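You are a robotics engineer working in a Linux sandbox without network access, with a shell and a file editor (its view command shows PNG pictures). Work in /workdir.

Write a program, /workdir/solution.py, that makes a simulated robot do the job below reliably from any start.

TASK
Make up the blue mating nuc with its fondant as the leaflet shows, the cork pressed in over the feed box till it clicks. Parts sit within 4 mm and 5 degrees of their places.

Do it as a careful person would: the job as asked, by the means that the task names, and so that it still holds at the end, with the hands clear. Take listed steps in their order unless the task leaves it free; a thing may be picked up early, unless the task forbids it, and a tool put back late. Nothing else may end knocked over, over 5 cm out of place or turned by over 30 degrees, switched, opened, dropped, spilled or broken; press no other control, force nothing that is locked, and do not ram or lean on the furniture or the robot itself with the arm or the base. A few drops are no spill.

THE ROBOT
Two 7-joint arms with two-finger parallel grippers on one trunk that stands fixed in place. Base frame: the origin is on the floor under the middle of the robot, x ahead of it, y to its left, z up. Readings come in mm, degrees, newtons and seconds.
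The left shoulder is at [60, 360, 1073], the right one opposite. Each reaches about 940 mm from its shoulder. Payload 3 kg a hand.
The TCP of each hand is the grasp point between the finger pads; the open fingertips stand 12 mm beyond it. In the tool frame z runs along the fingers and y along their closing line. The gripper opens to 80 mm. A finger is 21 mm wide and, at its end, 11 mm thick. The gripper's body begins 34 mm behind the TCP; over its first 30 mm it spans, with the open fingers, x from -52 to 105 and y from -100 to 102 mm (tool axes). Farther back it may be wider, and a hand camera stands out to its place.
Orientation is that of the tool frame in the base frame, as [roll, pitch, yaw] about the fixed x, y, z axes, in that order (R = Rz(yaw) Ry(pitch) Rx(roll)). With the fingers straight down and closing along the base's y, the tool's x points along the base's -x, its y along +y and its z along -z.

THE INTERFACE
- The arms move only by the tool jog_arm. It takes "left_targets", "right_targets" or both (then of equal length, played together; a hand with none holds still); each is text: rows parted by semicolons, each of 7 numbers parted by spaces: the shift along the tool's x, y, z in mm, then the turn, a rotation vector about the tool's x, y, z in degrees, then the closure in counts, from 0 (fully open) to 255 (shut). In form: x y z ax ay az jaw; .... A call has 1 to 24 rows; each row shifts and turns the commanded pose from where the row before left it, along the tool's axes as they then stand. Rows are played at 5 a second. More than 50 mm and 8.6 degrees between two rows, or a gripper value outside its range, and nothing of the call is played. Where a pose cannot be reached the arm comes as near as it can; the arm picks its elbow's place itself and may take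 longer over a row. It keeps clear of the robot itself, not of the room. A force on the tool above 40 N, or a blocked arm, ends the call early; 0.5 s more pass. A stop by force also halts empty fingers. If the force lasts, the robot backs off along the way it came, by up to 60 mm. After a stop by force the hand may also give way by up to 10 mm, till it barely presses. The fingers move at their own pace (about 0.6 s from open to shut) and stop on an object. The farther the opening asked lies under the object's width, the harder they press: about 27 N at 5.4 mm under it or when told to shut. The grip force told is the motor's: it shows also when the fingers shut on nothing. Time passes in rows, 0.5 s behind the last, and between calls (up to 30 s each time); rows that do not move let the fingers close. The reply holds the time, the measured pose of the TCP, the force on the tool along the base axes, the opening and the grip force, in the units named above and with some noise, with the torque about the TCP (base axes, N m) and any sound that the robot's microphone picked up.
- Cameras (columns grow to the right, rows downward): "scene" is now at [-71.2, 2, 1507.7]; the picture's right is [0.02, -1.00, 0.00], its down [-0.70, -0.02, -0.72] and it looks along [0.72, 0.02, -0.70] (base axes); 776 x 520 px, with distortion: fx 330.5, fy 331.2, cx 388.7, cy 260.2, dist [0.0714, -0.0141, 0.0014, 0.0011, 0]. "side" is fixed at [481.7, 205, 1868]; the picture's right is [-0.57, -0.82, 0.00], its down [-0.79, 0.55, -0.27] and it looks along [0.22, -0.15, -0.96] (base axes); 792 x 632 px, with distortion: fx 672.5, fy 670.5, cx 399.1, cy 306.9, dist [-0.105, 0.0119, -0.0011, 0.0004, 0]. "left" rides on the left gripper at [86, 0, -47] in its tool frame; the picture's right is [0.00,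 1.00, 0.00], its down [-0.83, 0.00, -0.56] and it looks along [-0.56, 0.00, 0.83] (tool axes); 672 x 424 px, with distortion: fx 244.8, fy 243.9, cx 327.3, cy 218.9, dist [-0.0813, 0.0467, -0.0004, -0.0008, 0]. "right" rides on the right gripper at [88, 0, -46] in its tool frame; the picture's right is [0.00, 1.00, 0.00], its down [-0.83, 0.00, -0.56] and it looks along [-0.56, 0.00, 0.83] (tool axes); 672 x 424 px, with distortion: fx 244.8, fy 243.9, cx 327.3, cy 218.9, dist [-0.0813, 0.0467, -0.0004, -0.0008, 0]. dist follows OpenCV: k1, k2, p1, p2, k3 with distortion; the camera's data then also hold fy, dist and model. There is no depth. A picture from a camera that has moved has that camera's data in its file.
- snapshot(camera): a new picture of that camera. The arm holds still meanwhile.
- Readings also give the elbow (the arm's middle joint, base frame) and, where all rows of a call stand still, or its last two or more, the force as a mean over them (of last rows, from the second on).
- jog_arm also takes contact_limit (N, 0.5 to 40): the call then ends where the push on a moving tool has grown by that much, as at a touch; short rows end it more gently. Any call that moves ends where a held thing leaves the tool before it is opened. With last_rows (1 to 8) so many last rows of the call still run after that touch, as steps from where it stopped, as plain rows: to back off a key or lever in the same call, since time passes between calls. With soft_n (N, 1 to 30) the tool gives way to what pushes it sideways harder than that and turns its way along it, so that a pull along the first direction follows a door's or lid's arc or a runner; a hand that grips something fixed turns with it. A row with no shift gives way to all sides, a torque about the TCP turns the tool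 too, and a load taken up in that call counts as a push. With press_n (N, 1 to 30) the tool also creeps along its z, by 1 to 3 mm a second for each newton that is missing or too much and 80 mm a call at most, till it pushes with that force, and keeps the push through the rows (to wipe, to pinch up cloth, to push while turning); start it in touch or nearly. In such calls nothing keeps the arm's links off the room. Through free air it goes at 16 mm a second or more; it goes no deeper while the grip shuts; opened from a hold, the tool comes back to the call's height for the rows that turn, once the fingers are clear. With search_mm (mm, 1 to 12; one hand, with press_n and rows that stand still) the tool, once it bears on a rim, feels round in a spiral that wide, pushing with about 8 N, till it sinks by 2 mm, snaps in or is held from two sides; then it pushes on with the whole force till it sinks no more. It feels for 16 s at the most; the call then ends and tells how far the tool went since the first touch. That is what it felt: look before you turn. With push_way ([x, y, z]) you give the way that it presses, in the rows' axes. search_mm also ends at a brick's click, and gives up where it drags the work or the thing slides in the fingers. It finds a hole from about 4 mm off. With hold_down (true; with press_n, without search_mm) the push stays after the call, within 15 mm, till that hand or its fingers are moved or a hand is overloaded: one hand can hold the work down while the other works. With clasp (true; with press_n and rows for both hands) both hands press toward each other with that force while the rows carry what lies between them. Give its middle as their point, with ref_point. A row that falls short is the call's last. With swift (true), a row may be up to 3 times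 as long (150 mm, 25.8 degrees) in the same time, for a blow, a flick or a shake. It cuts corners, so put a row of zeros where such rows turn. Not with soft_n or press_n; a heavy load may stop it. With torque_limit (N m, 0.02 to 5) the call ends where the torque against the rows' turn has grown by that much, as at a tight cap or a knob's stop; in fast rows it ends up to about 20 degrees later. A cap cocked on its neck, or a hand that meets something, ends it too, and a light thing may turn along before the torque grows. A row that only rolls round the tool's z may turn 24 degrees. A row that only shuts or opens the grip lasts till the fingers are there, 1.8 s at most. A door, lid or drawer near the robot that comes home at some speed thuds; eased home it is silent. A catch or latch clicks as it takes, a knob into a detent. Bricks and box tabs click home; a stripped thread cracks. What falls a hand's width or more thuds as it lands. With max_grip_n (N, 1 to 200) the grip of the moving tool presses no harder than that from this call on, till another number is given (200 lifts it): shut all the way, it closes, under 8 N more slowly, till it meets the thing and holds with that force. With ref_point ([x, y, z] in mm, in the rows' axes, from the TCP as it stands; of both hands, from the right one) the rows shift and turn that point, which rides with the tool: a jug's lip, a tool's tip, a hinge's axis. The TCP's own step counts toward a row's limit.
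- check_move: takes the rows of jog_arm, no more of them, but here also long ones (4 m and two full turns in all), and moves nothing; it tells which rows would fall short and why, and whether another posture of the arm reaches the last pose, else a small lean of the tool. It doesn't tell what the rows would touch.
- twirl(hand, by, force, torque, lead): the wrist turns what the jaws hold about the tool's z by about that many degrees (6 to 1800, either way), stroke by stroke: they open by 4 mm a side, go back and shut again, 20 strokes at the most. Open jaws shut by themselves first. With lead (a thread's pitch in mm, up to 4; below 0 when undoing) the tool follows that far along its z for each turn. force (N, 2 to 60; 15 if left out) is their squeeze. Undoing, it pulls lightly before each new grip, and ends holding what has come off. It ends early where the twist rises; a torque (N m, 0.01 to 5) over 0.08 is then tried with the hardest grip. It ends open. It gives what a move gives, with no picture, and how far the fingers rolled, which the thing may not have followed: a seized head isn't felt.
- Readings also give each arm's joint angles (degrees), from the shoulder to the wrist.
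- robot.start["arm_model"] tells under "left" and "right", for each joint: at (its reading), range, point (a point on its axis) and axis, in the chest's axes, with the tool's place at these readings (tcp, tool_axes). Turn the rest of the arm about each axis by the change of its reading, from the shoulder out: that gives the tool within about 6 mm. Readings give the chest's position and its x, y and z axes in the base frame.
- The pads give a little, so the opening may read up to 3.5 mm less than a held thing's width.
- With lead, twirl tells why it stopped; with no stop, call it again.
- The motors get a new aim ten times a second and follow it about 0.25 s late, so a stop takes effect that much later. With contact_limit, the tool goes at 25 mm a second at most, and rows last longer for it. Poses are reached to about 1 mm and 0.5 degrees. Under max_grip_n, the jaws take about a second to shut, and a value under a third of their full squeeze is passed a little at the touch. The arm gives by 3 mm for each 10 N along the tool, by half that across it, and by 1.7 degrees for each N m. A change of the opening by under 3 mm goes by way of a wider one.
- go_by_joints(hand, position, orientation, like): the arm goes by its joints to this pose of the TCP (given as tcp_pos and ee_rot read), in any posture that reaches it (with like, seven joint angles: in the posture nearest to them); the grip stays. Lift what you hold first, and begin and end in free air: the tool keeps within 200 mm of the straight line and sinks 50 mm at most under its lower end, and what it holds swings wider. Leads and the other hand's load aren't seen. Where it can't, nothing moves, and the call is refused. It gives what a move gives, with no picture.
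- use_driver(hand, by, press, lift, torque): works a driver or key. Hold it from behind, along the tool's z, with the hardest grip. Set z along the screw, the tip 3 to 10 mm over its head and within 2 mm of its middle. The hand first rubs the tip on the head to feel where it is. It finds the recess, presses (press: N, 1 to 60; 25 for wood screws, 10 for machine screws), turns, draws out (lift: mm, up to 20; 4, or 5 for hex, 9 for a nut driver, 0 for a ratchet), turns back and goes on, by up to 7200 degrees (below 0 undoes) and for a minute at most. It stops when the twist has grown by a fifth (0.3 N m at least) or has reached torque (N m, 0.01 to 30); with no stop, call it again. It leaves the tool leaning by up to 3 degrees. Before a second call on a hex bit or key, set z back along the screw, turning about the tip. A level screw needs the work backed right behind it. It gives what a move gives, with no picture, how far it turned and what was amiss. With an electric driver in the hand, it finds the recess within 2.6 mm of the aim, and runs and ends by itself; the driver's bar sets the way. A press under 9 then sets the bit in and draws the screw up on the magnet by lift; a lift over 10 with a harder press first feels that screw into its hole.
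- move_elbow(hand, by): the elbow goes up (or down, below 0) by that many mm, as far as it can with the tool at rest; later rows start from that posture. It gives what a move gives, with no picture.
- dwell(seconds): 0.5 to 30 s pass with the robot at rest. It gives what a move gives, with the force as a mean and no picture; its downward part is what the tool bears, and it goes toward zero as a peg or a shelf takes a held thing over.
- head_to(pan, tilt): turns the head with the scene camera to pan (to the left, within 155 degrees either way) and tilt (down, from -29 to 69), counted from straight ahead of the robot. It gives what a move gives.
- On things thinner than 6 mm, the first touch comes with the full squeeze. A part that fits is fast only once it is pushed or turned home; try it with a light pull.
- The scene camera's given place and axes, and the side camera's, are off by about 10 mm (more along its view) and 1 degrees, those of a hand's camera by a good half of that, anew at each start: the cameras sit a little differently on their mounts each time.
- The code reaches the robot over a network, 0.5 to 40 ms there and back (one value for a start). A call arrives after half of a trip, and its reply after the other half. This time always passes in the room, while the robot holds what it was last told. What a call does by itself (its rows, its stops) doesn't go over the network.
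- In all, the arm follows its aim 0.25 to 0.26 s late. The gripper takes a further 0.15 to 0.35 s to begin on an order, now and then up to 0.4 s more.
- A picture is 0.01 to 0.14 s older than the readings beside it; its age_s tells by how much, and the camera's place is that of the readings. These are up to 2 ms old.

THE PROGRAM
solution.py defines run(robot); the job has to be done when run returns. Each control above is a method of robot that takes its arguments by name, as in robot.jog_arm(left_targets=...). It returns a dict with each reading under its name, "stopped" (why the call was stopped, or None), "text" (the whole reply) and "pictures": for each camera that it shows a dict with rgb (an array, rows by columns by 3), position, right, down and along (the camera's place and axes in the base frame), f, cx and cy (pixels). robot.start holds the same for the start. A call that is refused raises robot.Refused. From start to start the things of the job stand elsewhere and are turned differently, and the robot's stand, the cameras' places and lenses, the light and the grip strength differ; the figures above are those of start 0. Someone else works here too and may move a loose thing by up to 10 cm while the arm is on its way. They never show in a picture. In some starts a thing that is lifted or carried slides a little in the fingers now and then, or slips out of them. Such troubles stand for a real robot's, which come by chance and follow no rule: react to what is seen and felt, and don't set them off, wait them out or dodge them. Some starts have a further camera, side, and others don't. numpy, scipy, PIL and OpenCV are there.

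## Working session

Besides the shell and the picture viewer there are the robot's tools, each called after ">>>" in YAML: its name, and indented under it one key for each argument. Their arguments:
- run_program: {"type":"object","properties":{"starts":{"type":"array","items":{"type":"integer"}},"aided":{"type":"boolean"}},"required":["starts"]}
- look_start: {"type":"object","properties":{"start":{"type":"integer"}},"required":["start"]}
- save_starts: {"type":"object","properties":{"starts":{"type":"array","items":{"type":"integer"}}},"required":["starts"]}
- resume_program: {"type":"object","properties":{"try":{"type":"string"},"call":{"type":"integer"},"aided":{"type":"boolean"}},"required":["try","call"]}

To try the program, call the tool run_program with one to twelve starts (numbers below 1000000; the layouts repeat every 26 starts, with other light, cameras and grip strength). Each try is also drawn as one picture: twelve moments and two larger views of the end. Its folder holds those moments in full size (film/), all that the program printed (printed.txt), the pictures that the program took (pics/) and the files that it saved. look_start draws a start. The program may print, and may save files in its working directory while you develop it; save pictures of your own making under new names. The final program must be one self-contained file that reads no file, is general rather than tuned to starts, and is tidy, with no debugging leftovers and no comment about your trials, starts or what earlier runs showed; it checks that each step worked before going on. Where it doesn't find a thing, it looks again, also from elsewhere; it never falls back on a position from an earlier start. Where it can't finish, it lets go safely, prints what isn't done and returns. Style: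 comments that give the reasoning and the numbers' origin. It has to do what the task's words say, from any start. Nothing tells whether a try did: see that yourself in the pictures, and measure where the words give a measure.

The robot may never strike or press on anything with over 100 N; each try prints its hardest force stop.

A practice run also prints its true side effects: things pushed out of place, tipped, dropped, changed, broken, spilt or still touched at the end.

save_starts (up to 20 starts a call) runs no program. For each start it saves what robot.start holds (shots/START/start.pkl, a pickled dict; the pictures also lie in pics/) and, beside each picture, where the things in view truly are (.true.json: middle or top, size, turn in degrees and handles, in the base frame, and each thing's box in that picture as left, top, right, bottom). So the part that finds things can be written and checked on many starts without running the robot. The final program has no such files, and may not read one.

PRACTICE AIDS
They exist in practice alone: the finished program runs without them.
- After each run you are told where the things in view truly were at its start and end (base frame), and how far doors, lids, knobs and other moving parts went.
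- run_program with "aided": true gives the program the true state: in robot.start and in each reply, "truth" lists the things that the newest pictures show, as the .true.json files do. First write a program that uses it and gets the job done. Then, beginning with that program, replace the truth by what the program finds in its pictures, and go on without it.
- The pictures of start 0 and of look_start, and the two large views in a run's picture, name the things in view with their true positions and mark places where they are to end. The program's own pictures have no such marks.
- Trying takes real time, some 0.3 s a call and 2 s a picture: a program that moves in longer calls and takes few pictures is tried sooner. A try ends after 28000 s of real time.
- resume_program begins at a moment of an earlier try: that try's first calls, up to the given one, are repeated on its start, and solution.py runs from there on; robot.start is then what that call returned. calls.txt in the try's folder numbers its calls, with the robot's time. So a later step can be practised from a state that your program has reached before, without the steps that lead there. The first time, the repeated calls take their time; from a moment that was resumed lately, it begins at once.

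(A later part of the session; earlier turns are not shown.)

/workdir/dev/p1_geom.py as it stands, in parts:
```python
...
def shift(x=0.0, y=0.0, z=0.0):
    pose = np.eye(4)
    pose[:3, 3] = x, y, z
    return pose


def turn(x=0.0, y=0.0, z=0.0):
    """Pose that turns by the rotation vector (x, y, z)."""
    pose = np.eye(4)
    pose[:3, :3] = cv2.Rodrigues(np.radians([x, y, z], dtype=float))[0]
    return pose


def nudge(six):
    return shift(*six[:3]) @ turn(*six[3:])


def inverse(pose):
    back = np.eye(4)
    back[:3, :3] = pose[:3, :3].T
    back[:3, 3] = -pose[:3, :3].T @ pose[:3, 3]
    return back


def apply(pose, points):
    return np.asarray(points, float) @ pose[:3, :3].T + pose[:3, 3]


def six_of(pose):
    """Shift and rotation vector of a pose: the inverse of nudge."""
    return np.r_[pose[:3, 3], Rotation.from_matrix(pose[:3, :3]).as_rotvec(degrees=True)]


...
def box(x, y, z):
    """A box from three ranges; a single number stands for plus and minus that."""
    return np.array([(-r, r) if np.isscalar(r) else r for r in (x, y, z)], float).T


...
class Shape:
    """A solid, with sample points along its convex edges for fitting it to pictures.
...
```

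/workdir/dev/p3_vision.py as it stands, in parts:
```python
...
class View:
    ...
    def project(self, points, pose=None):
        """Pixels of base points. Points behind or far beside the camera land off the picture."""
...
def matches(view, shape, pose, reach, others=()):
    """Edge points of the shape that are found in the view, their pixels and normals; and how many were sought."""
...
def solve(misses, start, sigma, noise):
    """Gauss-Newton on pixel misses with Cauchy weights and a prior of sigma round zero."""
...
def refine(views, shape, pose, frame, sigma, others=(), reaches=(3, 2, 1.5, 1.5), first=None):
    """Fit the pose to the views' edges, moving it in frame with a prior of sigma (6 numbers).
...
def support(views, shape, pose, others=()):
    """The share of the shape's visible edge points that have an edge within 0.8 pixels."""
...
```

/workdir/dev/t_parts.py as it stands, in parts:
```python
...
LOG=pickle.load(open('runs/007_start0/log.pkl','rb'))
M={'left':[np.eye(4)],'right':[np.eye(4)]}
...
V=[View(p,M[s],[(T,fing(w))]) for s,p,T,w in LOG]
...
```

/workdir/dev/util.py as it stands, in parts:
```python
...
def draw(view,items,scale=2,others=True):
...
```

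```bash
cd /workdir
cat > dev/t_cal0.py <<'E'
exec(open('dev/t_parts.py').read().split("if __name__")[0])
CAMERA=shift(87,0,-47)@turn(y=-34.25)@turn(z=90)
for k,((s,p,T,w),v) in enumerate(zip(LOG,V)):
    v.told[:3,3]=T[:3,3]+v.told[:3,:3]@CAMERA[:3,:3].T@CAMERA[:3,3]
M['right'][0]=nudge([3.4,8.33,3.72,.39,-.31,-.4]);M['left'][0]=nudge([2.02,3.17,-8.86,.05,.15,.23])
TN=shift(647.9,12.8,740)@turn(z=-91.6)
from collections import defaultdict
def offsets(views,S,T,reach=3):
    E=defaultdict(list)
    for v in views:
        p,px,n,_=matches(v,S,T,reach)
        if not len(p): continue
        idx=[np.flatnonzero((S.points==q).all(1))[0] for q in p];wy=S.ways[idx]
        u=v.project(apply(T,p));J=np.array([((v.project(apply(T,p+e))-u)*n).sum(1) for e in np.eye(3)]).T;r=((px-u)*n).sum(1)
        for q,w,j,r_ in zip(p,wy,J,r):
            a=int(np.argmax(np.abs(w)))
            if abs(w[a])<.9999: continue
            o=[k for k in range(3) if k!=a]
            E[('xyz'[o[0]],float(round(q[o[0]],1)),'xyz'[o[1]],float(round(q[o[1]],1)))].append(np.r_[j[o],r_])
    for k,a in sorted(E.items()):
        a=np.array(a)
        if len(a)<6: continue
        x=np.zeros(2)
        for _ in range(8):
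            w=1/(.3**2+(a[:,2]-a[:,:2]@x)**2)*.1
            H=(a[:,:2].T*w)@a[:,:2]+np.eye(2)/9;x=np.linalg.solve(H,a[:,:2].T@(w*a[:,2]))
        print('   ',k,len(a),x.round(1),np.sqrt(np.diag(np.linalg.inv(H))).round(1))
E
cat > dev/t2.py <<'E'
exec(open('dev/t_cal0.py').read())
COVER=Shape([box(123,71,(0,21))],[box(113,61,(5,22))],rings=[(70,0,5,12)])
ROOF=Shape([box(131,79,(0,36)),box(40,10,(36,58))])
FEED=Shape([box(34,54,(0,100))],[box(31.5,51.5,(2.5,101))])
FOND=Shape([box(26,21,(0,86))])
FRAME=Shape([box(10,63,(86,94)),box(6,52,(0,86))])
BLOCK=Shape([box(85,45,(0,26))],[box((x-2.2,x+2.2),46,(6,27)) for x in(-55,0,55)])
CORK=Shape(rings=[(0,0,20,17)],plain=[box(12,12,(0,20))])
def pl(w,h): return Shape([box(1.5,w/2,(0,h))])
items=[]
for name,S,T,vs in [('cover',COVER,shift(868,-251,740)@turn(z=96),(3,4,5,6,7,10)),('roof',ROOF,shift(858,320,740)@turn(z=87),(6,14,15,16,17,18)),('feed',FEED,shift(609,-191,740)@turn(z=-92),(1,2,3,8,9)),
   ('fond',FOND,shift(645,-286,740)@turn(z=-120),(3,8,9,4)),('frame',FRAME,shift(653,388,764)@turn(z=-87),(14,15,17,18)),('block',BLOCK,shift(825,31,740)@turn(z=-80),(3,4,5,6,7,14,16)),('cork',CORK,shift(703,-150,740),(3,4,5,7,8,10))]:
    vs=[V[i] for i in vs];T=refine(vs,S,T,T,[3,3,0,0,0,2]);print(name,six_of(T),[float(round(support([v],S,T),2)) for v in vs]);offsets(vs,S,T,4);items.append((S,T))
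TB=items[5][1]
for x,w,h in ((-55,56,110),(0,118,106),(55,76,68)):
    S=pl(w,h);T=TB@shift(x,0,6)@turn(y=-2);vs=[V[i] for i in (3,4,5,6,7,14,16)]
    T=refine(vs,S,T,T,[1,3,1,1,2,1]);print(six_of(inverse(TB)@T),[float(round(support([v],S,T),2)) for v in vs]);items.append((S,T))
cv2.imwrite('tmp/a.png',np.vstack([np.hstack([draw(V[5],items,2)[:600,200:1100],draw(V[10],items,2)[:600,200:1100]]),np.hstack([draw(V[17],items,2)[:600,200:1100],draw(V[18],items,2)[100:700,300:1200]])]))
E
python3 dev/t2.py
```

```text
cover [ 868.65 -251.08  740.      0.      0.     96.15] [0.99, 1.0, 0.99, 0.98, 0.81, 0.9]
    ('x', -123.0, 'y', 71.0) 10 [ 0.7 -0.5] [1.6 0.8]
    ('x', -123.0, 'z', 21.0) 102 [0.8 0.9] [0.4 0.5]
    ('x', -113.0, 'z', 21.0) 90 [0.3 0.6] [0.4 0.6]
    ('x', 113.0, 'z', 21.0) 166 [0.2 0. ] [0.1 0.2]
    ('x', 123.0, 'y', 71.0) 21 [-0.2 -0.1] [0.8 0.3]
    ('x', 123.0, 'z', 0.0) 62 [-0.7 -0. ] [0.4 1.1]
    ('x', 123.0, 'z', 21.0) 194 [-0.1  0.1] [0.1 0.1]
    ('y', -71.0, 'z', 21.0) 253 [0.1 0.1] [0.2 0.2]
    ('y', -61.0, 'z', 21.0) 232 [-0.2  0. ] [0.2 0.2]
    ('y', 61.0, 'z', 21.0) 254 [ 0.2 -0.1] [0.1 0.3]
    ('y', 71.0, 'z', 0.0) 157 [0.1 0.1] [0.4 2.1]
    ('y', 71.0, 'z', 21.0) 282 [-0.1  0.2] [0.1 0.3]
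roof [858.45 320.24 740.     0.     0.    87.17] [0.85, 0.87, 0.95, 0.81, 0.67, 0.94]
    ('x', -131.0, 'y', -79.0) 9 [0.1 0.2] [2.6 1.5]
    ('x', -131.0, 'y', 79.0) 44 [-0.5 -0.5] [0.9 0.4]
    ('x', -131.0, 'z', 0.0) 40 [0.3 0.2] [1.6 2.6]
    ('x', -131.0, 'z', 36.0) 210 [0.3 0. ] [0.1 0.1]
    ('x', -40.0, 'y', -10.0) 13 [-2.1  0.2] [1.3 0.4]
    ('x', -40.0, 'y', 10.0) 31 [-3.4 -0.3] [1.  0.5]
    ('x', -40.0, 'z', 58.0) 16 [-3.5  0.4] [0.7 1. ]
    ('x', 40.0, 'y', -10.0) 13 [ 0.6 -0.4] [0.7 0.7]
    ('x', 40.0, 'y', 10.0) 23 [ 0.4 -0.6] [0.8 0.4]
    ('x', 40.0, 'z', 58.0) 14 [ 3.7 -0.9] [0.4 0.8]
    ('x', 131.0, 'y', -79.0) 10 [-0.3 -0.3] [0.4 1.3]
    ('x', 131.0, 'y', 79.0) 35 [-0.5 -0.9] [0.4 0.2]
    ('x', 131.0, 'z', 0.0) 40 [ 0. -0.] [1.1 2.8]
    ('x', 131.0, 'z', 36.0) 176 [-0.2 -0.5] [0.1 0.2]
    ('y', -79.0, 'z', 36.0) 303 [0.5 0.1] [0.2 0.3]
    ('y', -10.0, 'z', 58.0) 91 [0.9 0.3] [0.2 0.4]
    ('y', 10.0, 'z', 58.0) 90 [-0.4 -0.3] [0.2 0.4]
    ('y', 79.0, 'z', 0.0) 264 [-0.9 -2.3] [0.2 0.5]
    ('y', 79.0, 'z', 36.0) 349 [-0.1 -0.3] [0.1 0.2]
feed [ 608.6  -191.14  740.     -0.     -0.    -91.86] [0.0, 0.83, 0.95, 0.94, 0.67]
    ('x', -34.0, 'y', -54.0) 12 [0.3 0.5] [2.5 1.8]
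    ('x', -34.0, 'y', 54.0) 44 [ 0.2 -0.1] [0.4 0.2]
    ('x', -34.0, 'z', 0.0) 27 [-0.7 -0.4] [1.5 2.6]
    ('x', -34.0, 'z', 100.0) 110 [ 0.4 -0.1] [0.1 0.1]
    ('x', -31.5, 'z', 100.0) 103 [ 0.3 -0.1] [0.1 0.2]
    ('x', 31.5, 'z', 100.0) 99 [-0.1 -0.1] [0.1 0.1]
    ('x', 34.0, 'y', -54.0) 37 [-1.7 -1. ] [1.1 1.4]
    ('x', 34.0, 'y', 54.0) 100 [-0.1 -0.1] [0.2 0.1]
    ('x', 34.0, 'z', 0.0) 58 [-0.6 -0.7] [0.4 1.3]
    ('x', 34.0, 'z', 100.0) 99 [-0.1 -0.1] [0.1 0.1]
    ('y', -54.0, 'z', 100.0) 56 [0.5 0.2] [0.4 0.6]
    ('y', -51.5, 'z', 100.0) 51 [-0.3 -1.2] [1.  1.4]
    ('y', 51.5, 'z', 100.0) 60 [-0.3 -0.2] [0.1 0.7]
    ('y', 54.0, 'z', 0.0) 31 [-0.1 -0.1] [0.4 2. ]
    ('y', 54.0, 'z', 100.0) 68 [-0.1 -0.4] [0.1 0.6]
fond [ 644.64 -286.49  740.     -0.     -0.   -120.02] [0.74, 0.59, 0.68, 0.25]
    ('x', -26.0, 'y', -21.0) 37 [0.8 0.8] [0.9 0.8]
    ('x', -26.0, 'y', 21.0) 66 [-0.4 -0.1] [0.5 0.2]
    ('x', -26.0, 'z', 0.0) 20 [0.2 1.3] [0.7 2.1]
    ('x', -26.0, 'z', 86.0) 33 [ 0.4 -0.7] [0.2 0.4]
    ('x', 26.0, 'y', -21.0) 23 [-0.4  0.8] [0.2 1.9]
    ('x', 26.0, 'y', 21.0) 62 [-0. -0.] [0.2 0.2]
    ('x', 26.0, 'z', 0.0) 10 [-0.3  0. ] [0.3 3. ]
    ('x', 26.0, 'z', 86.0) 30 [ 0.1 -3.1] [0.3 0.6]
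    ('y', -21.0, 'z', 86.0) 39 [ 0.8 -1.3] [0.5 1.7]
    ('y', 21.0, 'z', 0.0) 39 [0.1 3. ] [0.2 0.9]
    ('y', 21.0, 'z', 86.0) 44 [0.1 1.1] [0.3 0.7]
frame [653.04 387.51 764.     0.     0.   -87.02] [0.8, 0.71, 0.66, 0.75]
    ('x', -10.0, 'z', 86.0) 62 [ 0.3 -2.1] [0.2 0.4]
    ('x', -10.0, 'z', 94.0) 119 [ 0.1 -0.1] [0.1 0.2]
    ('x', -6.0, 'y', -52.0) 40 [ 0. -0.] [0.2 0.4]
    ('x', -6.0, 'y', 52.0) 26 [-0.4  0.7] [0.5 0.3]
    ('x', -6.0, 'z', 0.0) 47 [-0.2  1.1] [0.5 1. ]
    ('x', 6.0, 'y', -52.0) 38 [3.5 1.7] [1.1 0.8]
    ('x', 6.0, 'y', 52.0) 51 [ 2.3 -2. ] [0.5 0.4]
    ('x', 6.0, 'z', 0.0) 52 [ 0.2 -0. ] [0.7 2.9]
    ('x', 10.0, 'y', 63.0) 6 [ 0.6 -1.1] [1.3 1.2]
    ('x', 10.0, 'z', 86.0) 64 [ 0.2 -0.8] [1.  2.8]
    ('x', 10.0, 'z', 94.0) 128 [-0.1  0. ] [0.1 0.2]
    ('y', -63.0, 'z', 94.0) 12 [0.  0.6] [0.8 1.6]
    ('y', 63.0, 'z', 94.0) 20 [-0.3 -0.9] [0.2 0.5]
block [825.08  30.55 740.     0.     0.   -80.3 ] [0.77, 0.72, 0.69, 0.81, 0.71, 0.7, 0.64]
    ('x', -85.0, 'y', -45.0) 29 [ 1.2 -0.3] [1.  0.4]
    ('x', -85.0, 'y', 45.0) 12 [0.1 0.2] [1.2 0.7]
    ('x', -85.0, 'z', 0.0) 44 [-0.6  1.9] [0.9 1.3]
    ('x', -85.0, 'z', 26.0) 94 [0.2 0.1] [0.2 0.2]
    ('x', -57.2, 'y', -45.0) 27 [-0.4  0.1] [0.7 0.3]
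    ('x', -57.2, 'y', 45.0) 14 [ 0.5 -0.9] [1.5 0.8]
    ('x', -57.2, 'z', 26.0) 127 [ 0.4 -0.2] [0.1 0.2]
    ('x', -52.8, 'y', -45.0) 22 [ 0.  -0.9] [1.9 0.6]
    ('x', -52.8, 'y', 45.0) 7 [-0.7 -0.7] [1.7 0.7]
    ('x', -52.8, 'z', 26.0) 129 [0.1 0.1] [0.2 0.2]
    ('x', -2.2, 'y', -45.0) 30 [2.3 0.4] [0.5 0.4]
    ('x', -2.2, 'y', 45.0) 16 [ 0.6 -1.5] [0.5 0.6]
    ('x', -2.2, 'z', 26.0) 139 [ 0. -0.] [0.2 0.3]
    ('x', 2.2, 'y', -45.0) 28 [-0.2  0.1] [0.5 0.4]
    ('x', 2.2, 'y', 45.0) 10 [ 0.1 -1.1] [0.6 0.8]
    ('x', 2.2, 'z', 26.0) 139 [-0.5  0.4] [0.2 0.2]
    ('x', 52.8, 'y', -45.0) 25 [-0.7  0.1] [1.3 0.4]
    ('x', 52.8, 'y', 45.0) 15 [ 0.4 -1.1] [0.5 0.5]
    ('x', 52.8, 'z', 26.0) 130 [-0.1  0.1] [0.2 0.3]
    ('x', 57.2, 'y', -45.0) 30 [-0.5  0.8] [0.8 0.4]
    ('x', 57.2, 'y', 45.0) 9 [-0.7 -0.8] [1.1 0.7]
    ('x', 57.2, 'z', 26.0) 132 [0.6 0.8] [0.2 0.3]
    ('x', 85.0, 'y', -45.0) 30 [-0.6 -0.1] [0.7 0.4]
    ('x', 85.0, 'y', 45.0) 25 [ 0.3 -0.8] [0.4 0.5]
    ('x', 85.0, 'z', 0.0) 88 [-1.3 -1.4] [0.2 0.5]
    ('x', 85.0, 'z', 26.0) 132 [0.1 0.3] [0.1 0.3]
    ('y', -45.0, 'z', 0.0) 204 [ 0.4 -0.5] [0.2 0.9]
    ('y', -45.0, 'z', 6.0) 16 [ 0.2 -0.4] [0.6 2.3]
    ('y', -45.0, 'z', 26.0) 237 [ 0. -0.] [0.1 0.3]
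    ('y', 45.0, 'z', 0.0) 42 [-0.2  0. ] [0.4 3. ]
    ('y', 45.0, 'z', 26.0) 226 [-0.  -0.2] [0.2 0.4]
cork [ 703.95 -150.08  740.      0.      0.      0.01] [0.98, 0.97, 0.9, 0.68, 0.88, 0.9]
    ('x', -17.0, 'z', 20.0) 6 [ 0.  -0.3] [0.7 1.3]
    ('x', 17.0, 'z', 20.0) 6 [-0.7 -0.5] [0.6 1.5]
    ('y', -17.0, 'z', 20.0) 6 [ 0.7 -0.2] [0.4 0.7]
    ('y', 17.0, 'z', 20.0) 6 [-0.2 -0.4] [0.5 0.8]
[-55.58   0.1    6.05   0.19  -1.98   0.02] [0.86, 0.62, 0.3, 0.81, 0.66, 0.81, 0.63]
[-0.13 -0.13  5.92 -0.02 -2.14  0.1 ] [0.84, 0.65, 0.69, 0.88, 0.85, 0.81, 0.61]
[55.14 -0.35  6.15 -0.16 -2.04  0.09] [0.71, 0.76, 0.67, 0.62, 0.7, 0.78, 0.0]
```

View /workdir/tmp/a.png

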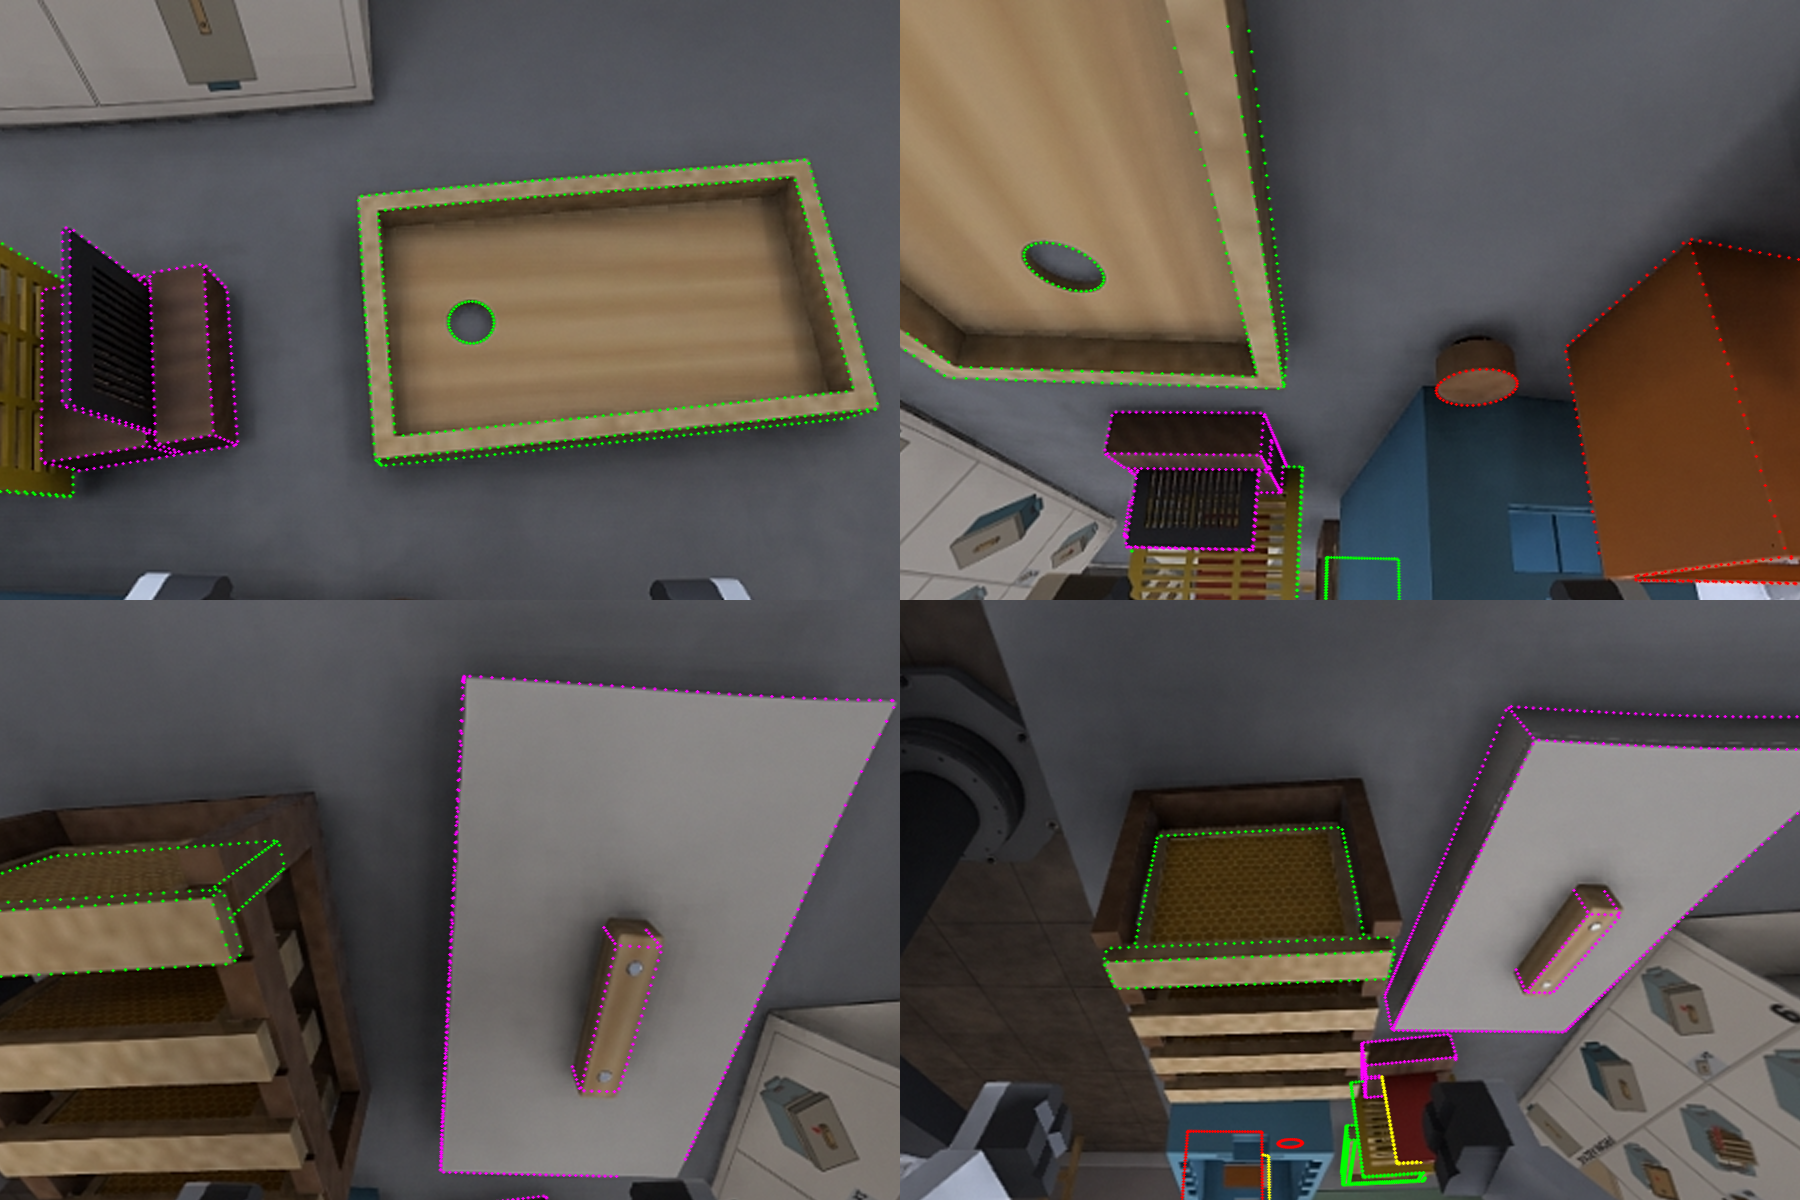

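```bash
cd /workdir; ls; ls dev runs; cat dev/p1_geom.py
```

```text
dev
pics
runs
shots
solution.py
start0
tmp
dev:
base0.py
p1_geom.py
p2_parts.py
p3_vision.py
t2.py
t_cal.py
t_cal0.py
t_parts.py
util.py
x_motion.py

runs:
003_start0
004_start0
005_start0
006_start0
007_start0
import itertools

import cv2
import numpy as np
from scipy.spatial.transform import Rotation

# ---------------------------------------------------------------------------
# Poses (4 x 4 matrices; mm and degrees throughout)
# ---------------------------------------------------------------------------
UP = np.array([0.0, 0.0, 1.0])


def shift(x=0.0, y=0.0, z=0.0):
    pose = np.eye(4)
    pose[:3, 3] = x, y, z
    return pose


def turn(x=0.0, y=0.0, z=0.0):
    """Pose that turns by the rotation vector (x, y, z)."""
    pose = np.eye(4)
    pose[:3, :3] = cv2.Rodrigues(np.radians([x, y, z], dtype=float))[0]
    return pose


def nudge(six):
    return shift(*six[:3]) @ turn(*six[3:])


def inverse(pose):
    back = np.eye(4)
    back[:3, :3] = pose[:3, :3].T
    back[:3, 3] = -pose[:3, :3].T @ pose[:3, 3]
    return back


def apply(pose, points):
    return np.asarray(points, float) @ pose[:3, :3].T + pose[:3, 3]


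def six_of(pose):
    """Shift and rotation vector of a pose: the inverse of nudge."""
    return np.r_[pose[:3, 3], Rotation.from_matrix(pose[:3, :3]).as_rotvec(degrees=True)]


def heading(pose):
    return np.degrees(np.arctan2(pose[1, 0], pose[0, 0]))


def wrap(angle):
    return (angle + 180.0) % 360.0 - 180.0


def norm(vector):
    return float(np.linalg.norm(vector))


# ---------------------------------------------------------------------------
# Solids made of boxes
# ---------------------------------------------------------------------------
def box(x, y, z):
    """A box from three ranges; a single number stands for plus and minus that."""
    return np.array([(-r, r) if np.isscalar(r) else r for r in (x, y, z)], float).T


def carve(blocks, hollows):
    """The boxes that are left when the hollows are cut out of the blocks."""
    for hollow in hollows:
        left = []
        for block in blocks:
            if np.any(block[0] >= hollow[1]) or np.any(block[1] <= hollow[0]):
                left.append(block)
                continue
            rest = block.copy()
            for axis, side in itertools.product((1, 0, 2), (0, 1)):
                if (rest[side, axis] - hollow[side, axis]) * (2 * side - 1) > 1e-6:
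                    piece = rest.copy()
                    piece[1 - side, axis] = rest[side, axis] = hollow[side, axis]
                    left.append(piece)
        blocks = left
    return blocks


class Shape:
    """A solid, with sample points along its convex edges for fitting it to pictures.

    rings are circular edges (x, y, z, radius); plain are boxes that hide what is
    behind them but show no clean edges; hull is what the hand has to keep clear of.
    """

    def __init__(self, blocks=(), hollows=(), rings=(), plain=(), hull=None, step=4.0):
        solid = carve(list(blocks), hollows)
        self.boxes = np.array(solid + list(plain))
        self.bounds = np.array([self.boxes[:, 0].min(0), self.boxes[:, 1].max(0)])
        self.hull = np.array(hull if hull is not None else [self.bounds])
        points, ways = [], []
        for block, axis, sides in itertools.product(solid, range(3), itertools.product((0, 1), (0, 1))):
            across = [k for k in range(3) if k != axis]
            length = block[1, axis] - block[0, axis]
            count = max(1, round(length / step))
            row = np.zeros((count, 3))
            row[:, axis] = block[0, axis] + (np.arange(count) + 0.5) * length / count
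            row[:, across] = block[sides, across]
            # An edge is convex where just one of the four quadrants round it is solid.
            filled = np.zeros(count)
            for quadrant in itertools.product((-0.1, 0.1), repeat=2):
                probe = row.copy()
                probe[:, across] += quadrant
                probe[:, axis] += 0.013
                filled += self.contains(probe)
            points += list(row[filled == 1])
            ways += [np.eye(3)[axis]] * int(np.sum(filled == 1))
        for x, y, z, radius in rings:
            for angle in np.linspace(0, 2 * np.pi, 40, endpoint=False):
                points.append([x + radius * np.cos(angle), y + radius * np.sin(angle), z])
                ways.append([-np.sin(angle), np.cos(angle), 0])
        self.points, self.ways = np.array(points), np.array(ways)

    def contains(self, points):
        inside = (points[:, None] > self.boxes[:, 0]) & (points[:, None] < self.boxes[:, 1])
        return inside.all(2).any(1)


def hidden(eye, points, pose, boxes, grow=0.0):
    """Which of the points the boxes (at that pose) hide from the eye."""
    back = inverse(pose)
    start = apply(back, eye)
    way = apply(back, points) - start
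    way[np.abs(way) < 1e-9] = 1e-9
    one = (boxes[:, 0] - grow - start) / way[:, None]
    two = (boxes[:, 1] + grow - start) / way[:, None]
    enter, leave = np.minimum(one, two).max(2), np.maximum(one, two).min(2)
    return ((enter < leave) & (enter < 1) & (leave > 0)).any(1)


def gap(pose_a, boxes_a, pose_b, boxes_b):
    """Least distance between two sets of boxes along a separating axis; below 0 if they overlap."""
    between = inverse(pose_a) @ pose_b
    spin = between[:3, :3]
    axes = np.vstack([np.eye(3), spin.T, np.cross(np.eye(3)[:, None], spin.T[None]).reshape(9, 3)])
    length = np.linalg.norm(axes, axis=1)
    axes = axes[length > 0.05] / length[length > 0.05, None]
    apart = (apply(between, boxes_b.mean(1))[None] - boxes_a.mean(1)[:, None]) @ axes.T
    reach_a = (boxes_a[:, 1] - boxes_a[:, 0]) / 2 @ np.abs(axes).T
    reach_b = (boxes_b[:, 1] - boxes_b[:, 0]) / 2 @ np.abs(axes @ spin).T
    return float((np.abs(apart) - reach_a[:, None] - reach_b[None]).max(2).min())
```

```bash
cd /workdir; cat dev/p2_parts.py; cat dev/p3_vision.py
```

```text
TABLE=740.
NUC = Shape([box(123,71,(0,120))],[box(105,55,(10,121)), box((-116.2,-111.8),29.2,(8,121)), box((111.8,116.2),39.2,(50,121)), box((30,34.4),60,(10,121)),
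         box((-124,-104),15,(104,121)), box((104,124),15,(104,121))]+[box((x-11.2,x+11.2),64.3,(110,121)) for x in (-87,-54,-21,12)])
# ---------------------------------------------------------------------------
# Pictures, and fitting shapes to their edges
# ---------------------------------------------------------------------------
def sample(image, pixels):
    """Bilinear values of an image at an array of (column, row) places."""
    flat = pixels.reshape(-1, 2).astype(np.float32)
    count = len(flat)
    grid = np.resize(flat, (count // 1000 + 1, 1000, 2))  # remap takes no very long rows
    values = cv2.remap(image, grid, None, cv2.INTER_LINEAR, borderMode=cv2.BORDER_REPLICATE)
    return values.reshape(-1, *image.shape[2:])[:count].reshape(pixels.shape[:-1] + image.shape[2:])


class View:
    """One picture of a hand camera.

    mount is a list whose one entry is the camera's measured mounting error, shared by
    all its pictures; screens are the (pose, boxes) of the hands that block the sight.
    """

    def __init__(self, picture, mount, screens):
        self.mount, self.screens = mount, screens
        self.told = shift(*picture["position"])
        axes = np.array([picture["right"], picture["down"], picture["along"]], float).T
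        self.told[:3, :3] = Rotation.from_matrix(axes).as_matrix()
        self.focal = np.array([picture["f"], picture.get("fy", picture["f"])], float)
        self.middle = np.array([picture["cx"], picture["cy"]], float)
        self.dist = np.array(picture.get("dist", np.zeros(5)), float)
        self.rgb = np.asarray(picture["rgb"], np.float32)
        self.size = np.array(self.rgb.shape[1::-1])
        self.maps = {}

    @property
    def pose(self):
        return self.told @ self.mount[0]

    def project(self, points, pose=None):
        """Pixels of base points. Points behind or far beside the camera land off the picture."""
        local = apply(inverse(self.pose if pose is None else pose), points)
        flat = np.clip(local[..., :2] / np.maximum(local[..., 2:], 1.0), -3, 3)
        x, y = flat[..., 0], flat[..., 1]
        k1, k2, p1, p2, k3 = self.dist
        r2 = x * x + y * y
        capped = np.minimum(r2, 3.0)  # the lens polynomial holds only out to the picture's corners
        radial = 1 + capped * (k1 + capped * (k2 + capped * k3))
        bent = np.stack([x * radial + 2 * p1 * x * y + p2 * (r2 + 2 * x * x),
                         y * radial + p1 * (r2 + 2 * y * y) + 2 * p2 * x * y], -1)
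        return bent * self.focal + self.middle

    def within(self, pixels, margin=4):
        return ((pixels > margin) & (pixels < self.size - 1 - margin)).all(-1)

    def sees(self, points, others=()):
        """Which base points are in the picture, clear of the hands and of the other things."""
        seen = self.within(self.project(points))
        eye = self.pose[:3, 3]
        for pose, boxes in self.screens:
            seen[seen] = ~hidden(eye, points[seen], pose, boxes, grow=1.5)
        for pose, boxes in others:
            seen[seen] = ~hidden(eye, points[seen], pose, boxes, grow=-0.2)
        return seen

    def outline(self, shape, pose, others=()):
        """Indices of the shape's edge points that this view would show at that pose."""
        return np.flatnonzero(self.sees(apply(pose, shape.points), [(pose, shape.boxes), *others]))

    def grain(self, blur):
        """Edge direction as (cos, sin) of its double angle, faded out where edges are faint.

        Logarithms make it the same in dim and bright light; 0.03 is a step of 3 % a pixel.
        """
        if blur not in self.maps:
            logs = cv2.GaussianBlur(np.log(self.rgb + 15), (0, 0), 0.7)
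            gx, gy = (cv2.Sobel(logs, cv2.CV_32F, *order, scale=0.125) for order in ((1, 0), (0, 1)))
            xx, yy, xy = (gx * gx).mean(2), (gy * gy).mean(2), (gx * gy).mean(2)
            field = np.dstack([xx - yy, 2 * xy]) / (xx + yy + 0.03 ** 2)[..., None]
            self.maps[blur] = cv2.GaussianBlur(field, (0, 0), blur)
        return self.maps[blur]

    def agreement(self, points, ways, poses, blur):
        """For each pose, how well the picture's edges run along the given edge points (-1 to 1)."""
        world = points @ poses[:, :3, :3].transpose(0, 2, 1) + poses[:, None, :3, 3]
        pixels = self.project(world)
        along = self.project(world + ways @ poses[:, :3, :3].transpose(0, 2, 1)) - pixels
        tx, ty = along[..., 0], along[..., 1]
        field = sample(self.grain(blur), pixels)
        score = ((ty * ty - tx * tx) * field[..., 0] - 2 * tx * ty * field[..., 1]) / (tx * tx + ty * ty + 1e-9)
        return (score * self.within(pixels)).mean(1)

    def edges(self, points, ways, reach):
        """Look across each edge point for a colour step within reach pixels.

        Gives which points have one, and for those the step's pixel and the edge's normal.
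        """
        pixels = self.project(points)
        along = self.project(points + ways) - pixels
        along /= np.linalg.norm(along, axis=1, keepdims=True) + 1e-9
        normal = along[:, ::-1] * [1, -1]
        steps = np.arange(-reach - 1, reach + 1.01, 0.5)
        line = pixels[:, None] + normal[:, None] * steps[:, None]
        colour = sum(sample(self.rgb, line + k * along[:, None]) for k in (-1, 0, 1)) / 3
        slope = np.linalg.norm(colour[:, 2:] - colour[:, :-2], axis=2)
        before, here, after = slope[:, :-2], slope[:, 1:-1], slope[:, 2:]
        offsets = steps[2:-2]
        # 4 grey levels a pixel lies above the cameras' grain; near steps count more than far ones.
        worth = np.sqrt(here) * np.exp(-(offsets / reach) ** 2) * ((here >= before) & (here > after) & (here > 4))
        rows, best = np.arange(len(points)), worth.argmax(1)
        found = worth[rows, best] > 0
        a, b, c = before[rows, best], here[rows, best], after[rows, best]
        offset = offsets[best] + 0.25 * (a - c) / np.minimum(a - 2 * b + c, -1e-6)
        return found, (pixels + normal * offset[:, None])[found], normal[found]


def spread(pose, frame, ranges):
    """All poses on a grid round pose; ranges maps a freedom of frame (0 to 5) to its values."""
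    local = inverse(frame) @ pose
    grid = np.zeros((int(np.prod([len(v) for v in ranges.values()])), 6))
    grid[:, list(ranges)] = list(itertools.product(*ranges.values()))
    moves = np.tile(np.eye(4), (len(grid), 1, 1))
    moves[:, :3, :3] = Rotation.from_rotvec(grid[:, 3:], degrees=True).as_matrix()
    moves[:, :3, 3] = grid[:, :3]
    return frame @ moves @ local


def span(reach, step):
    return np.arange(-reach, reach + step / 2, step)


def sweep(views, shape, pose, frame, ranges, blur, others=()):
    """The pose of the grid whose edges agree best with the views."""
    poses = spread(pose, frame, ranges)
    total = np.zeros(len(poses))
    for view in views:
        shown = view.outline(shape, pose, others)
        if len(shown):
            few = shown[::len(shown) // 150 + 1]
            total += len(shown) * view.agreement(shape.points[few], shape.ways[few], poses, blur)
    return poses[total.argmax()] if total.any() else pose


def matches(view, shape, pose, reach, others=()):
    """Edge points of the shape that are found in the view, their pixels and normals; and how many were sought."""
    shown = view.outline(shape, pose, others)
    if not len(shown):
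        return np.zeros((0, 3)), np.zeros((0, 2)), np.zeros((0, 2)), 0
    found, pixels, normals = view.edges(apply(pose, shape.points[shown]), shape.ways[shown] @ pose[:3, :3].T, reach)
    return shape.points[shown][found], pixels, normals, len(shown)


def solve(misses, start, sigma, noise):
    """Gauss-Newton on pixel misses with Cauchy weights and a prior of sigma round zero."""
    x = start.copy()
    free = np.flatnonzero(sigma > 0)
    base = misses(x)
    slopes = np.array([(misses(x + 0.01 * np.eye(len(x))[k]) - base) / 0.01 for k in free]).T
    for _ in range(6):
        miss = base + slopes @ (x - start)[free]
        # Neighbouring points err together, so each counts as a quarter of a measurement.
        weight = 0.25 / (noise ** 2 + miss ** 2)
        stiff = (slopes.T * weight) @ slopes + np.diag(sigma[free] ** -2.0)
        x[free] -= np.linalg.solve(stiff, slopes.T @ (weight * miss) + x[free] / sigma[free] ** 2)
    return x


def refine(views, shape, pose, frame, sigma, others=(), reaches=(3, 2, 1.5, 1.5), first=None):
    """Fit the pose to the views' edges, moving it in frame with a prior of sigma (6 numbers).

    The fit begins at first, if given, while the prior stays centred on pose.
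    """
    local = inverse(frame) @ pose
    x = np.zeros(6) if first is None else six_of(inverse(frame) @ first @ inverse(local))
    for reach in reaches:
        seen = [(view, *matches(view, shape, frame @ nudge(x) @ local, reach, others)) for view in views]

        def misses(six):
            moved = frame @ nudge(six) @ local
            return np.concatenate([((view.project(apply(moved, points)) - pixels) * normals).sum(1)
                                   for view, points, pixels, normals, _ in seen])

        x = solve(misses, x, np.array(sigma, float), reach / 5)
    return frame @ nudge(x) @ local


def support(views, shape, pose, others=()):
    """The share of the shape's visible edge points that have an edge within 0.8 pixels."""
    hits = sought = 0
    for view in views:
        points, pixels, normals, count = matches(view, shape, pose, 1.5, others)
        hits += np.sum(np.abs(((view.project(apply(pose, points)) - pixels) * normals).sum(1)) < 0.8)
        sought += count
    return hits / max(sought, 12)


def calibrate(views, shape, pose):
    """Find the cameras' mounting errors together with the pose of a shape that stands on the table.

    Each view is first fitted by itself, since the errors (about 6 mm and 0.6 degrees)
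    put the edges further off than they can be matched in one go.
    """
    mounts = list({id(view.mount): view.mount for view in views}.values())
    own = []
    for view in views:
        alone = sweep([view], shape, pose, pose, {0: span(21, 3), 1: span(21, 3), 2: span(8, 4), 5: span(3, 1.5)}, 2.0)
        own.append(refine([view], shape, alone, alone, [9, 9, 9, 2, 2, 2], reaches=(5, 4, 3, 2, 1.5)))
    x = np.zeros(6 + 6 * len(mounts))
    sigma = np.array([30, 30, 0, 0, 0, 10] + [8, 8, 8, 1, 1, 1] * len(mounts), float)
    for noise in (5, 2, 0.6, 0.3, 0.3):
        seen = [(view, *matches(view, shape, alone, 1.5)) for view, alone in zip(views, own)]

        def misses(every):
            errors = {id(mount): nudge(six) for mount, six in zip(mounts, every[6:].reshape(-1, 6))}
            moved = pose @ nudge(every[:6])
            return np.concatenate([
                ((view.project(apply(moved, points), view.told @ errors[id(view.mount)]) - pixels) * normals).sum(1)
                for view, points, pixels, normals, _ in seen])

        x = solve(misses, x, sigma, noise)
        if noise < 1:
            own = [pose @ nudge(x[:6])] * len(views)
            for mount, six in zip(mounts, x[6:].reshape(-1, 6)):
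                mount[0] = nudge(six)
    return own[0]
```

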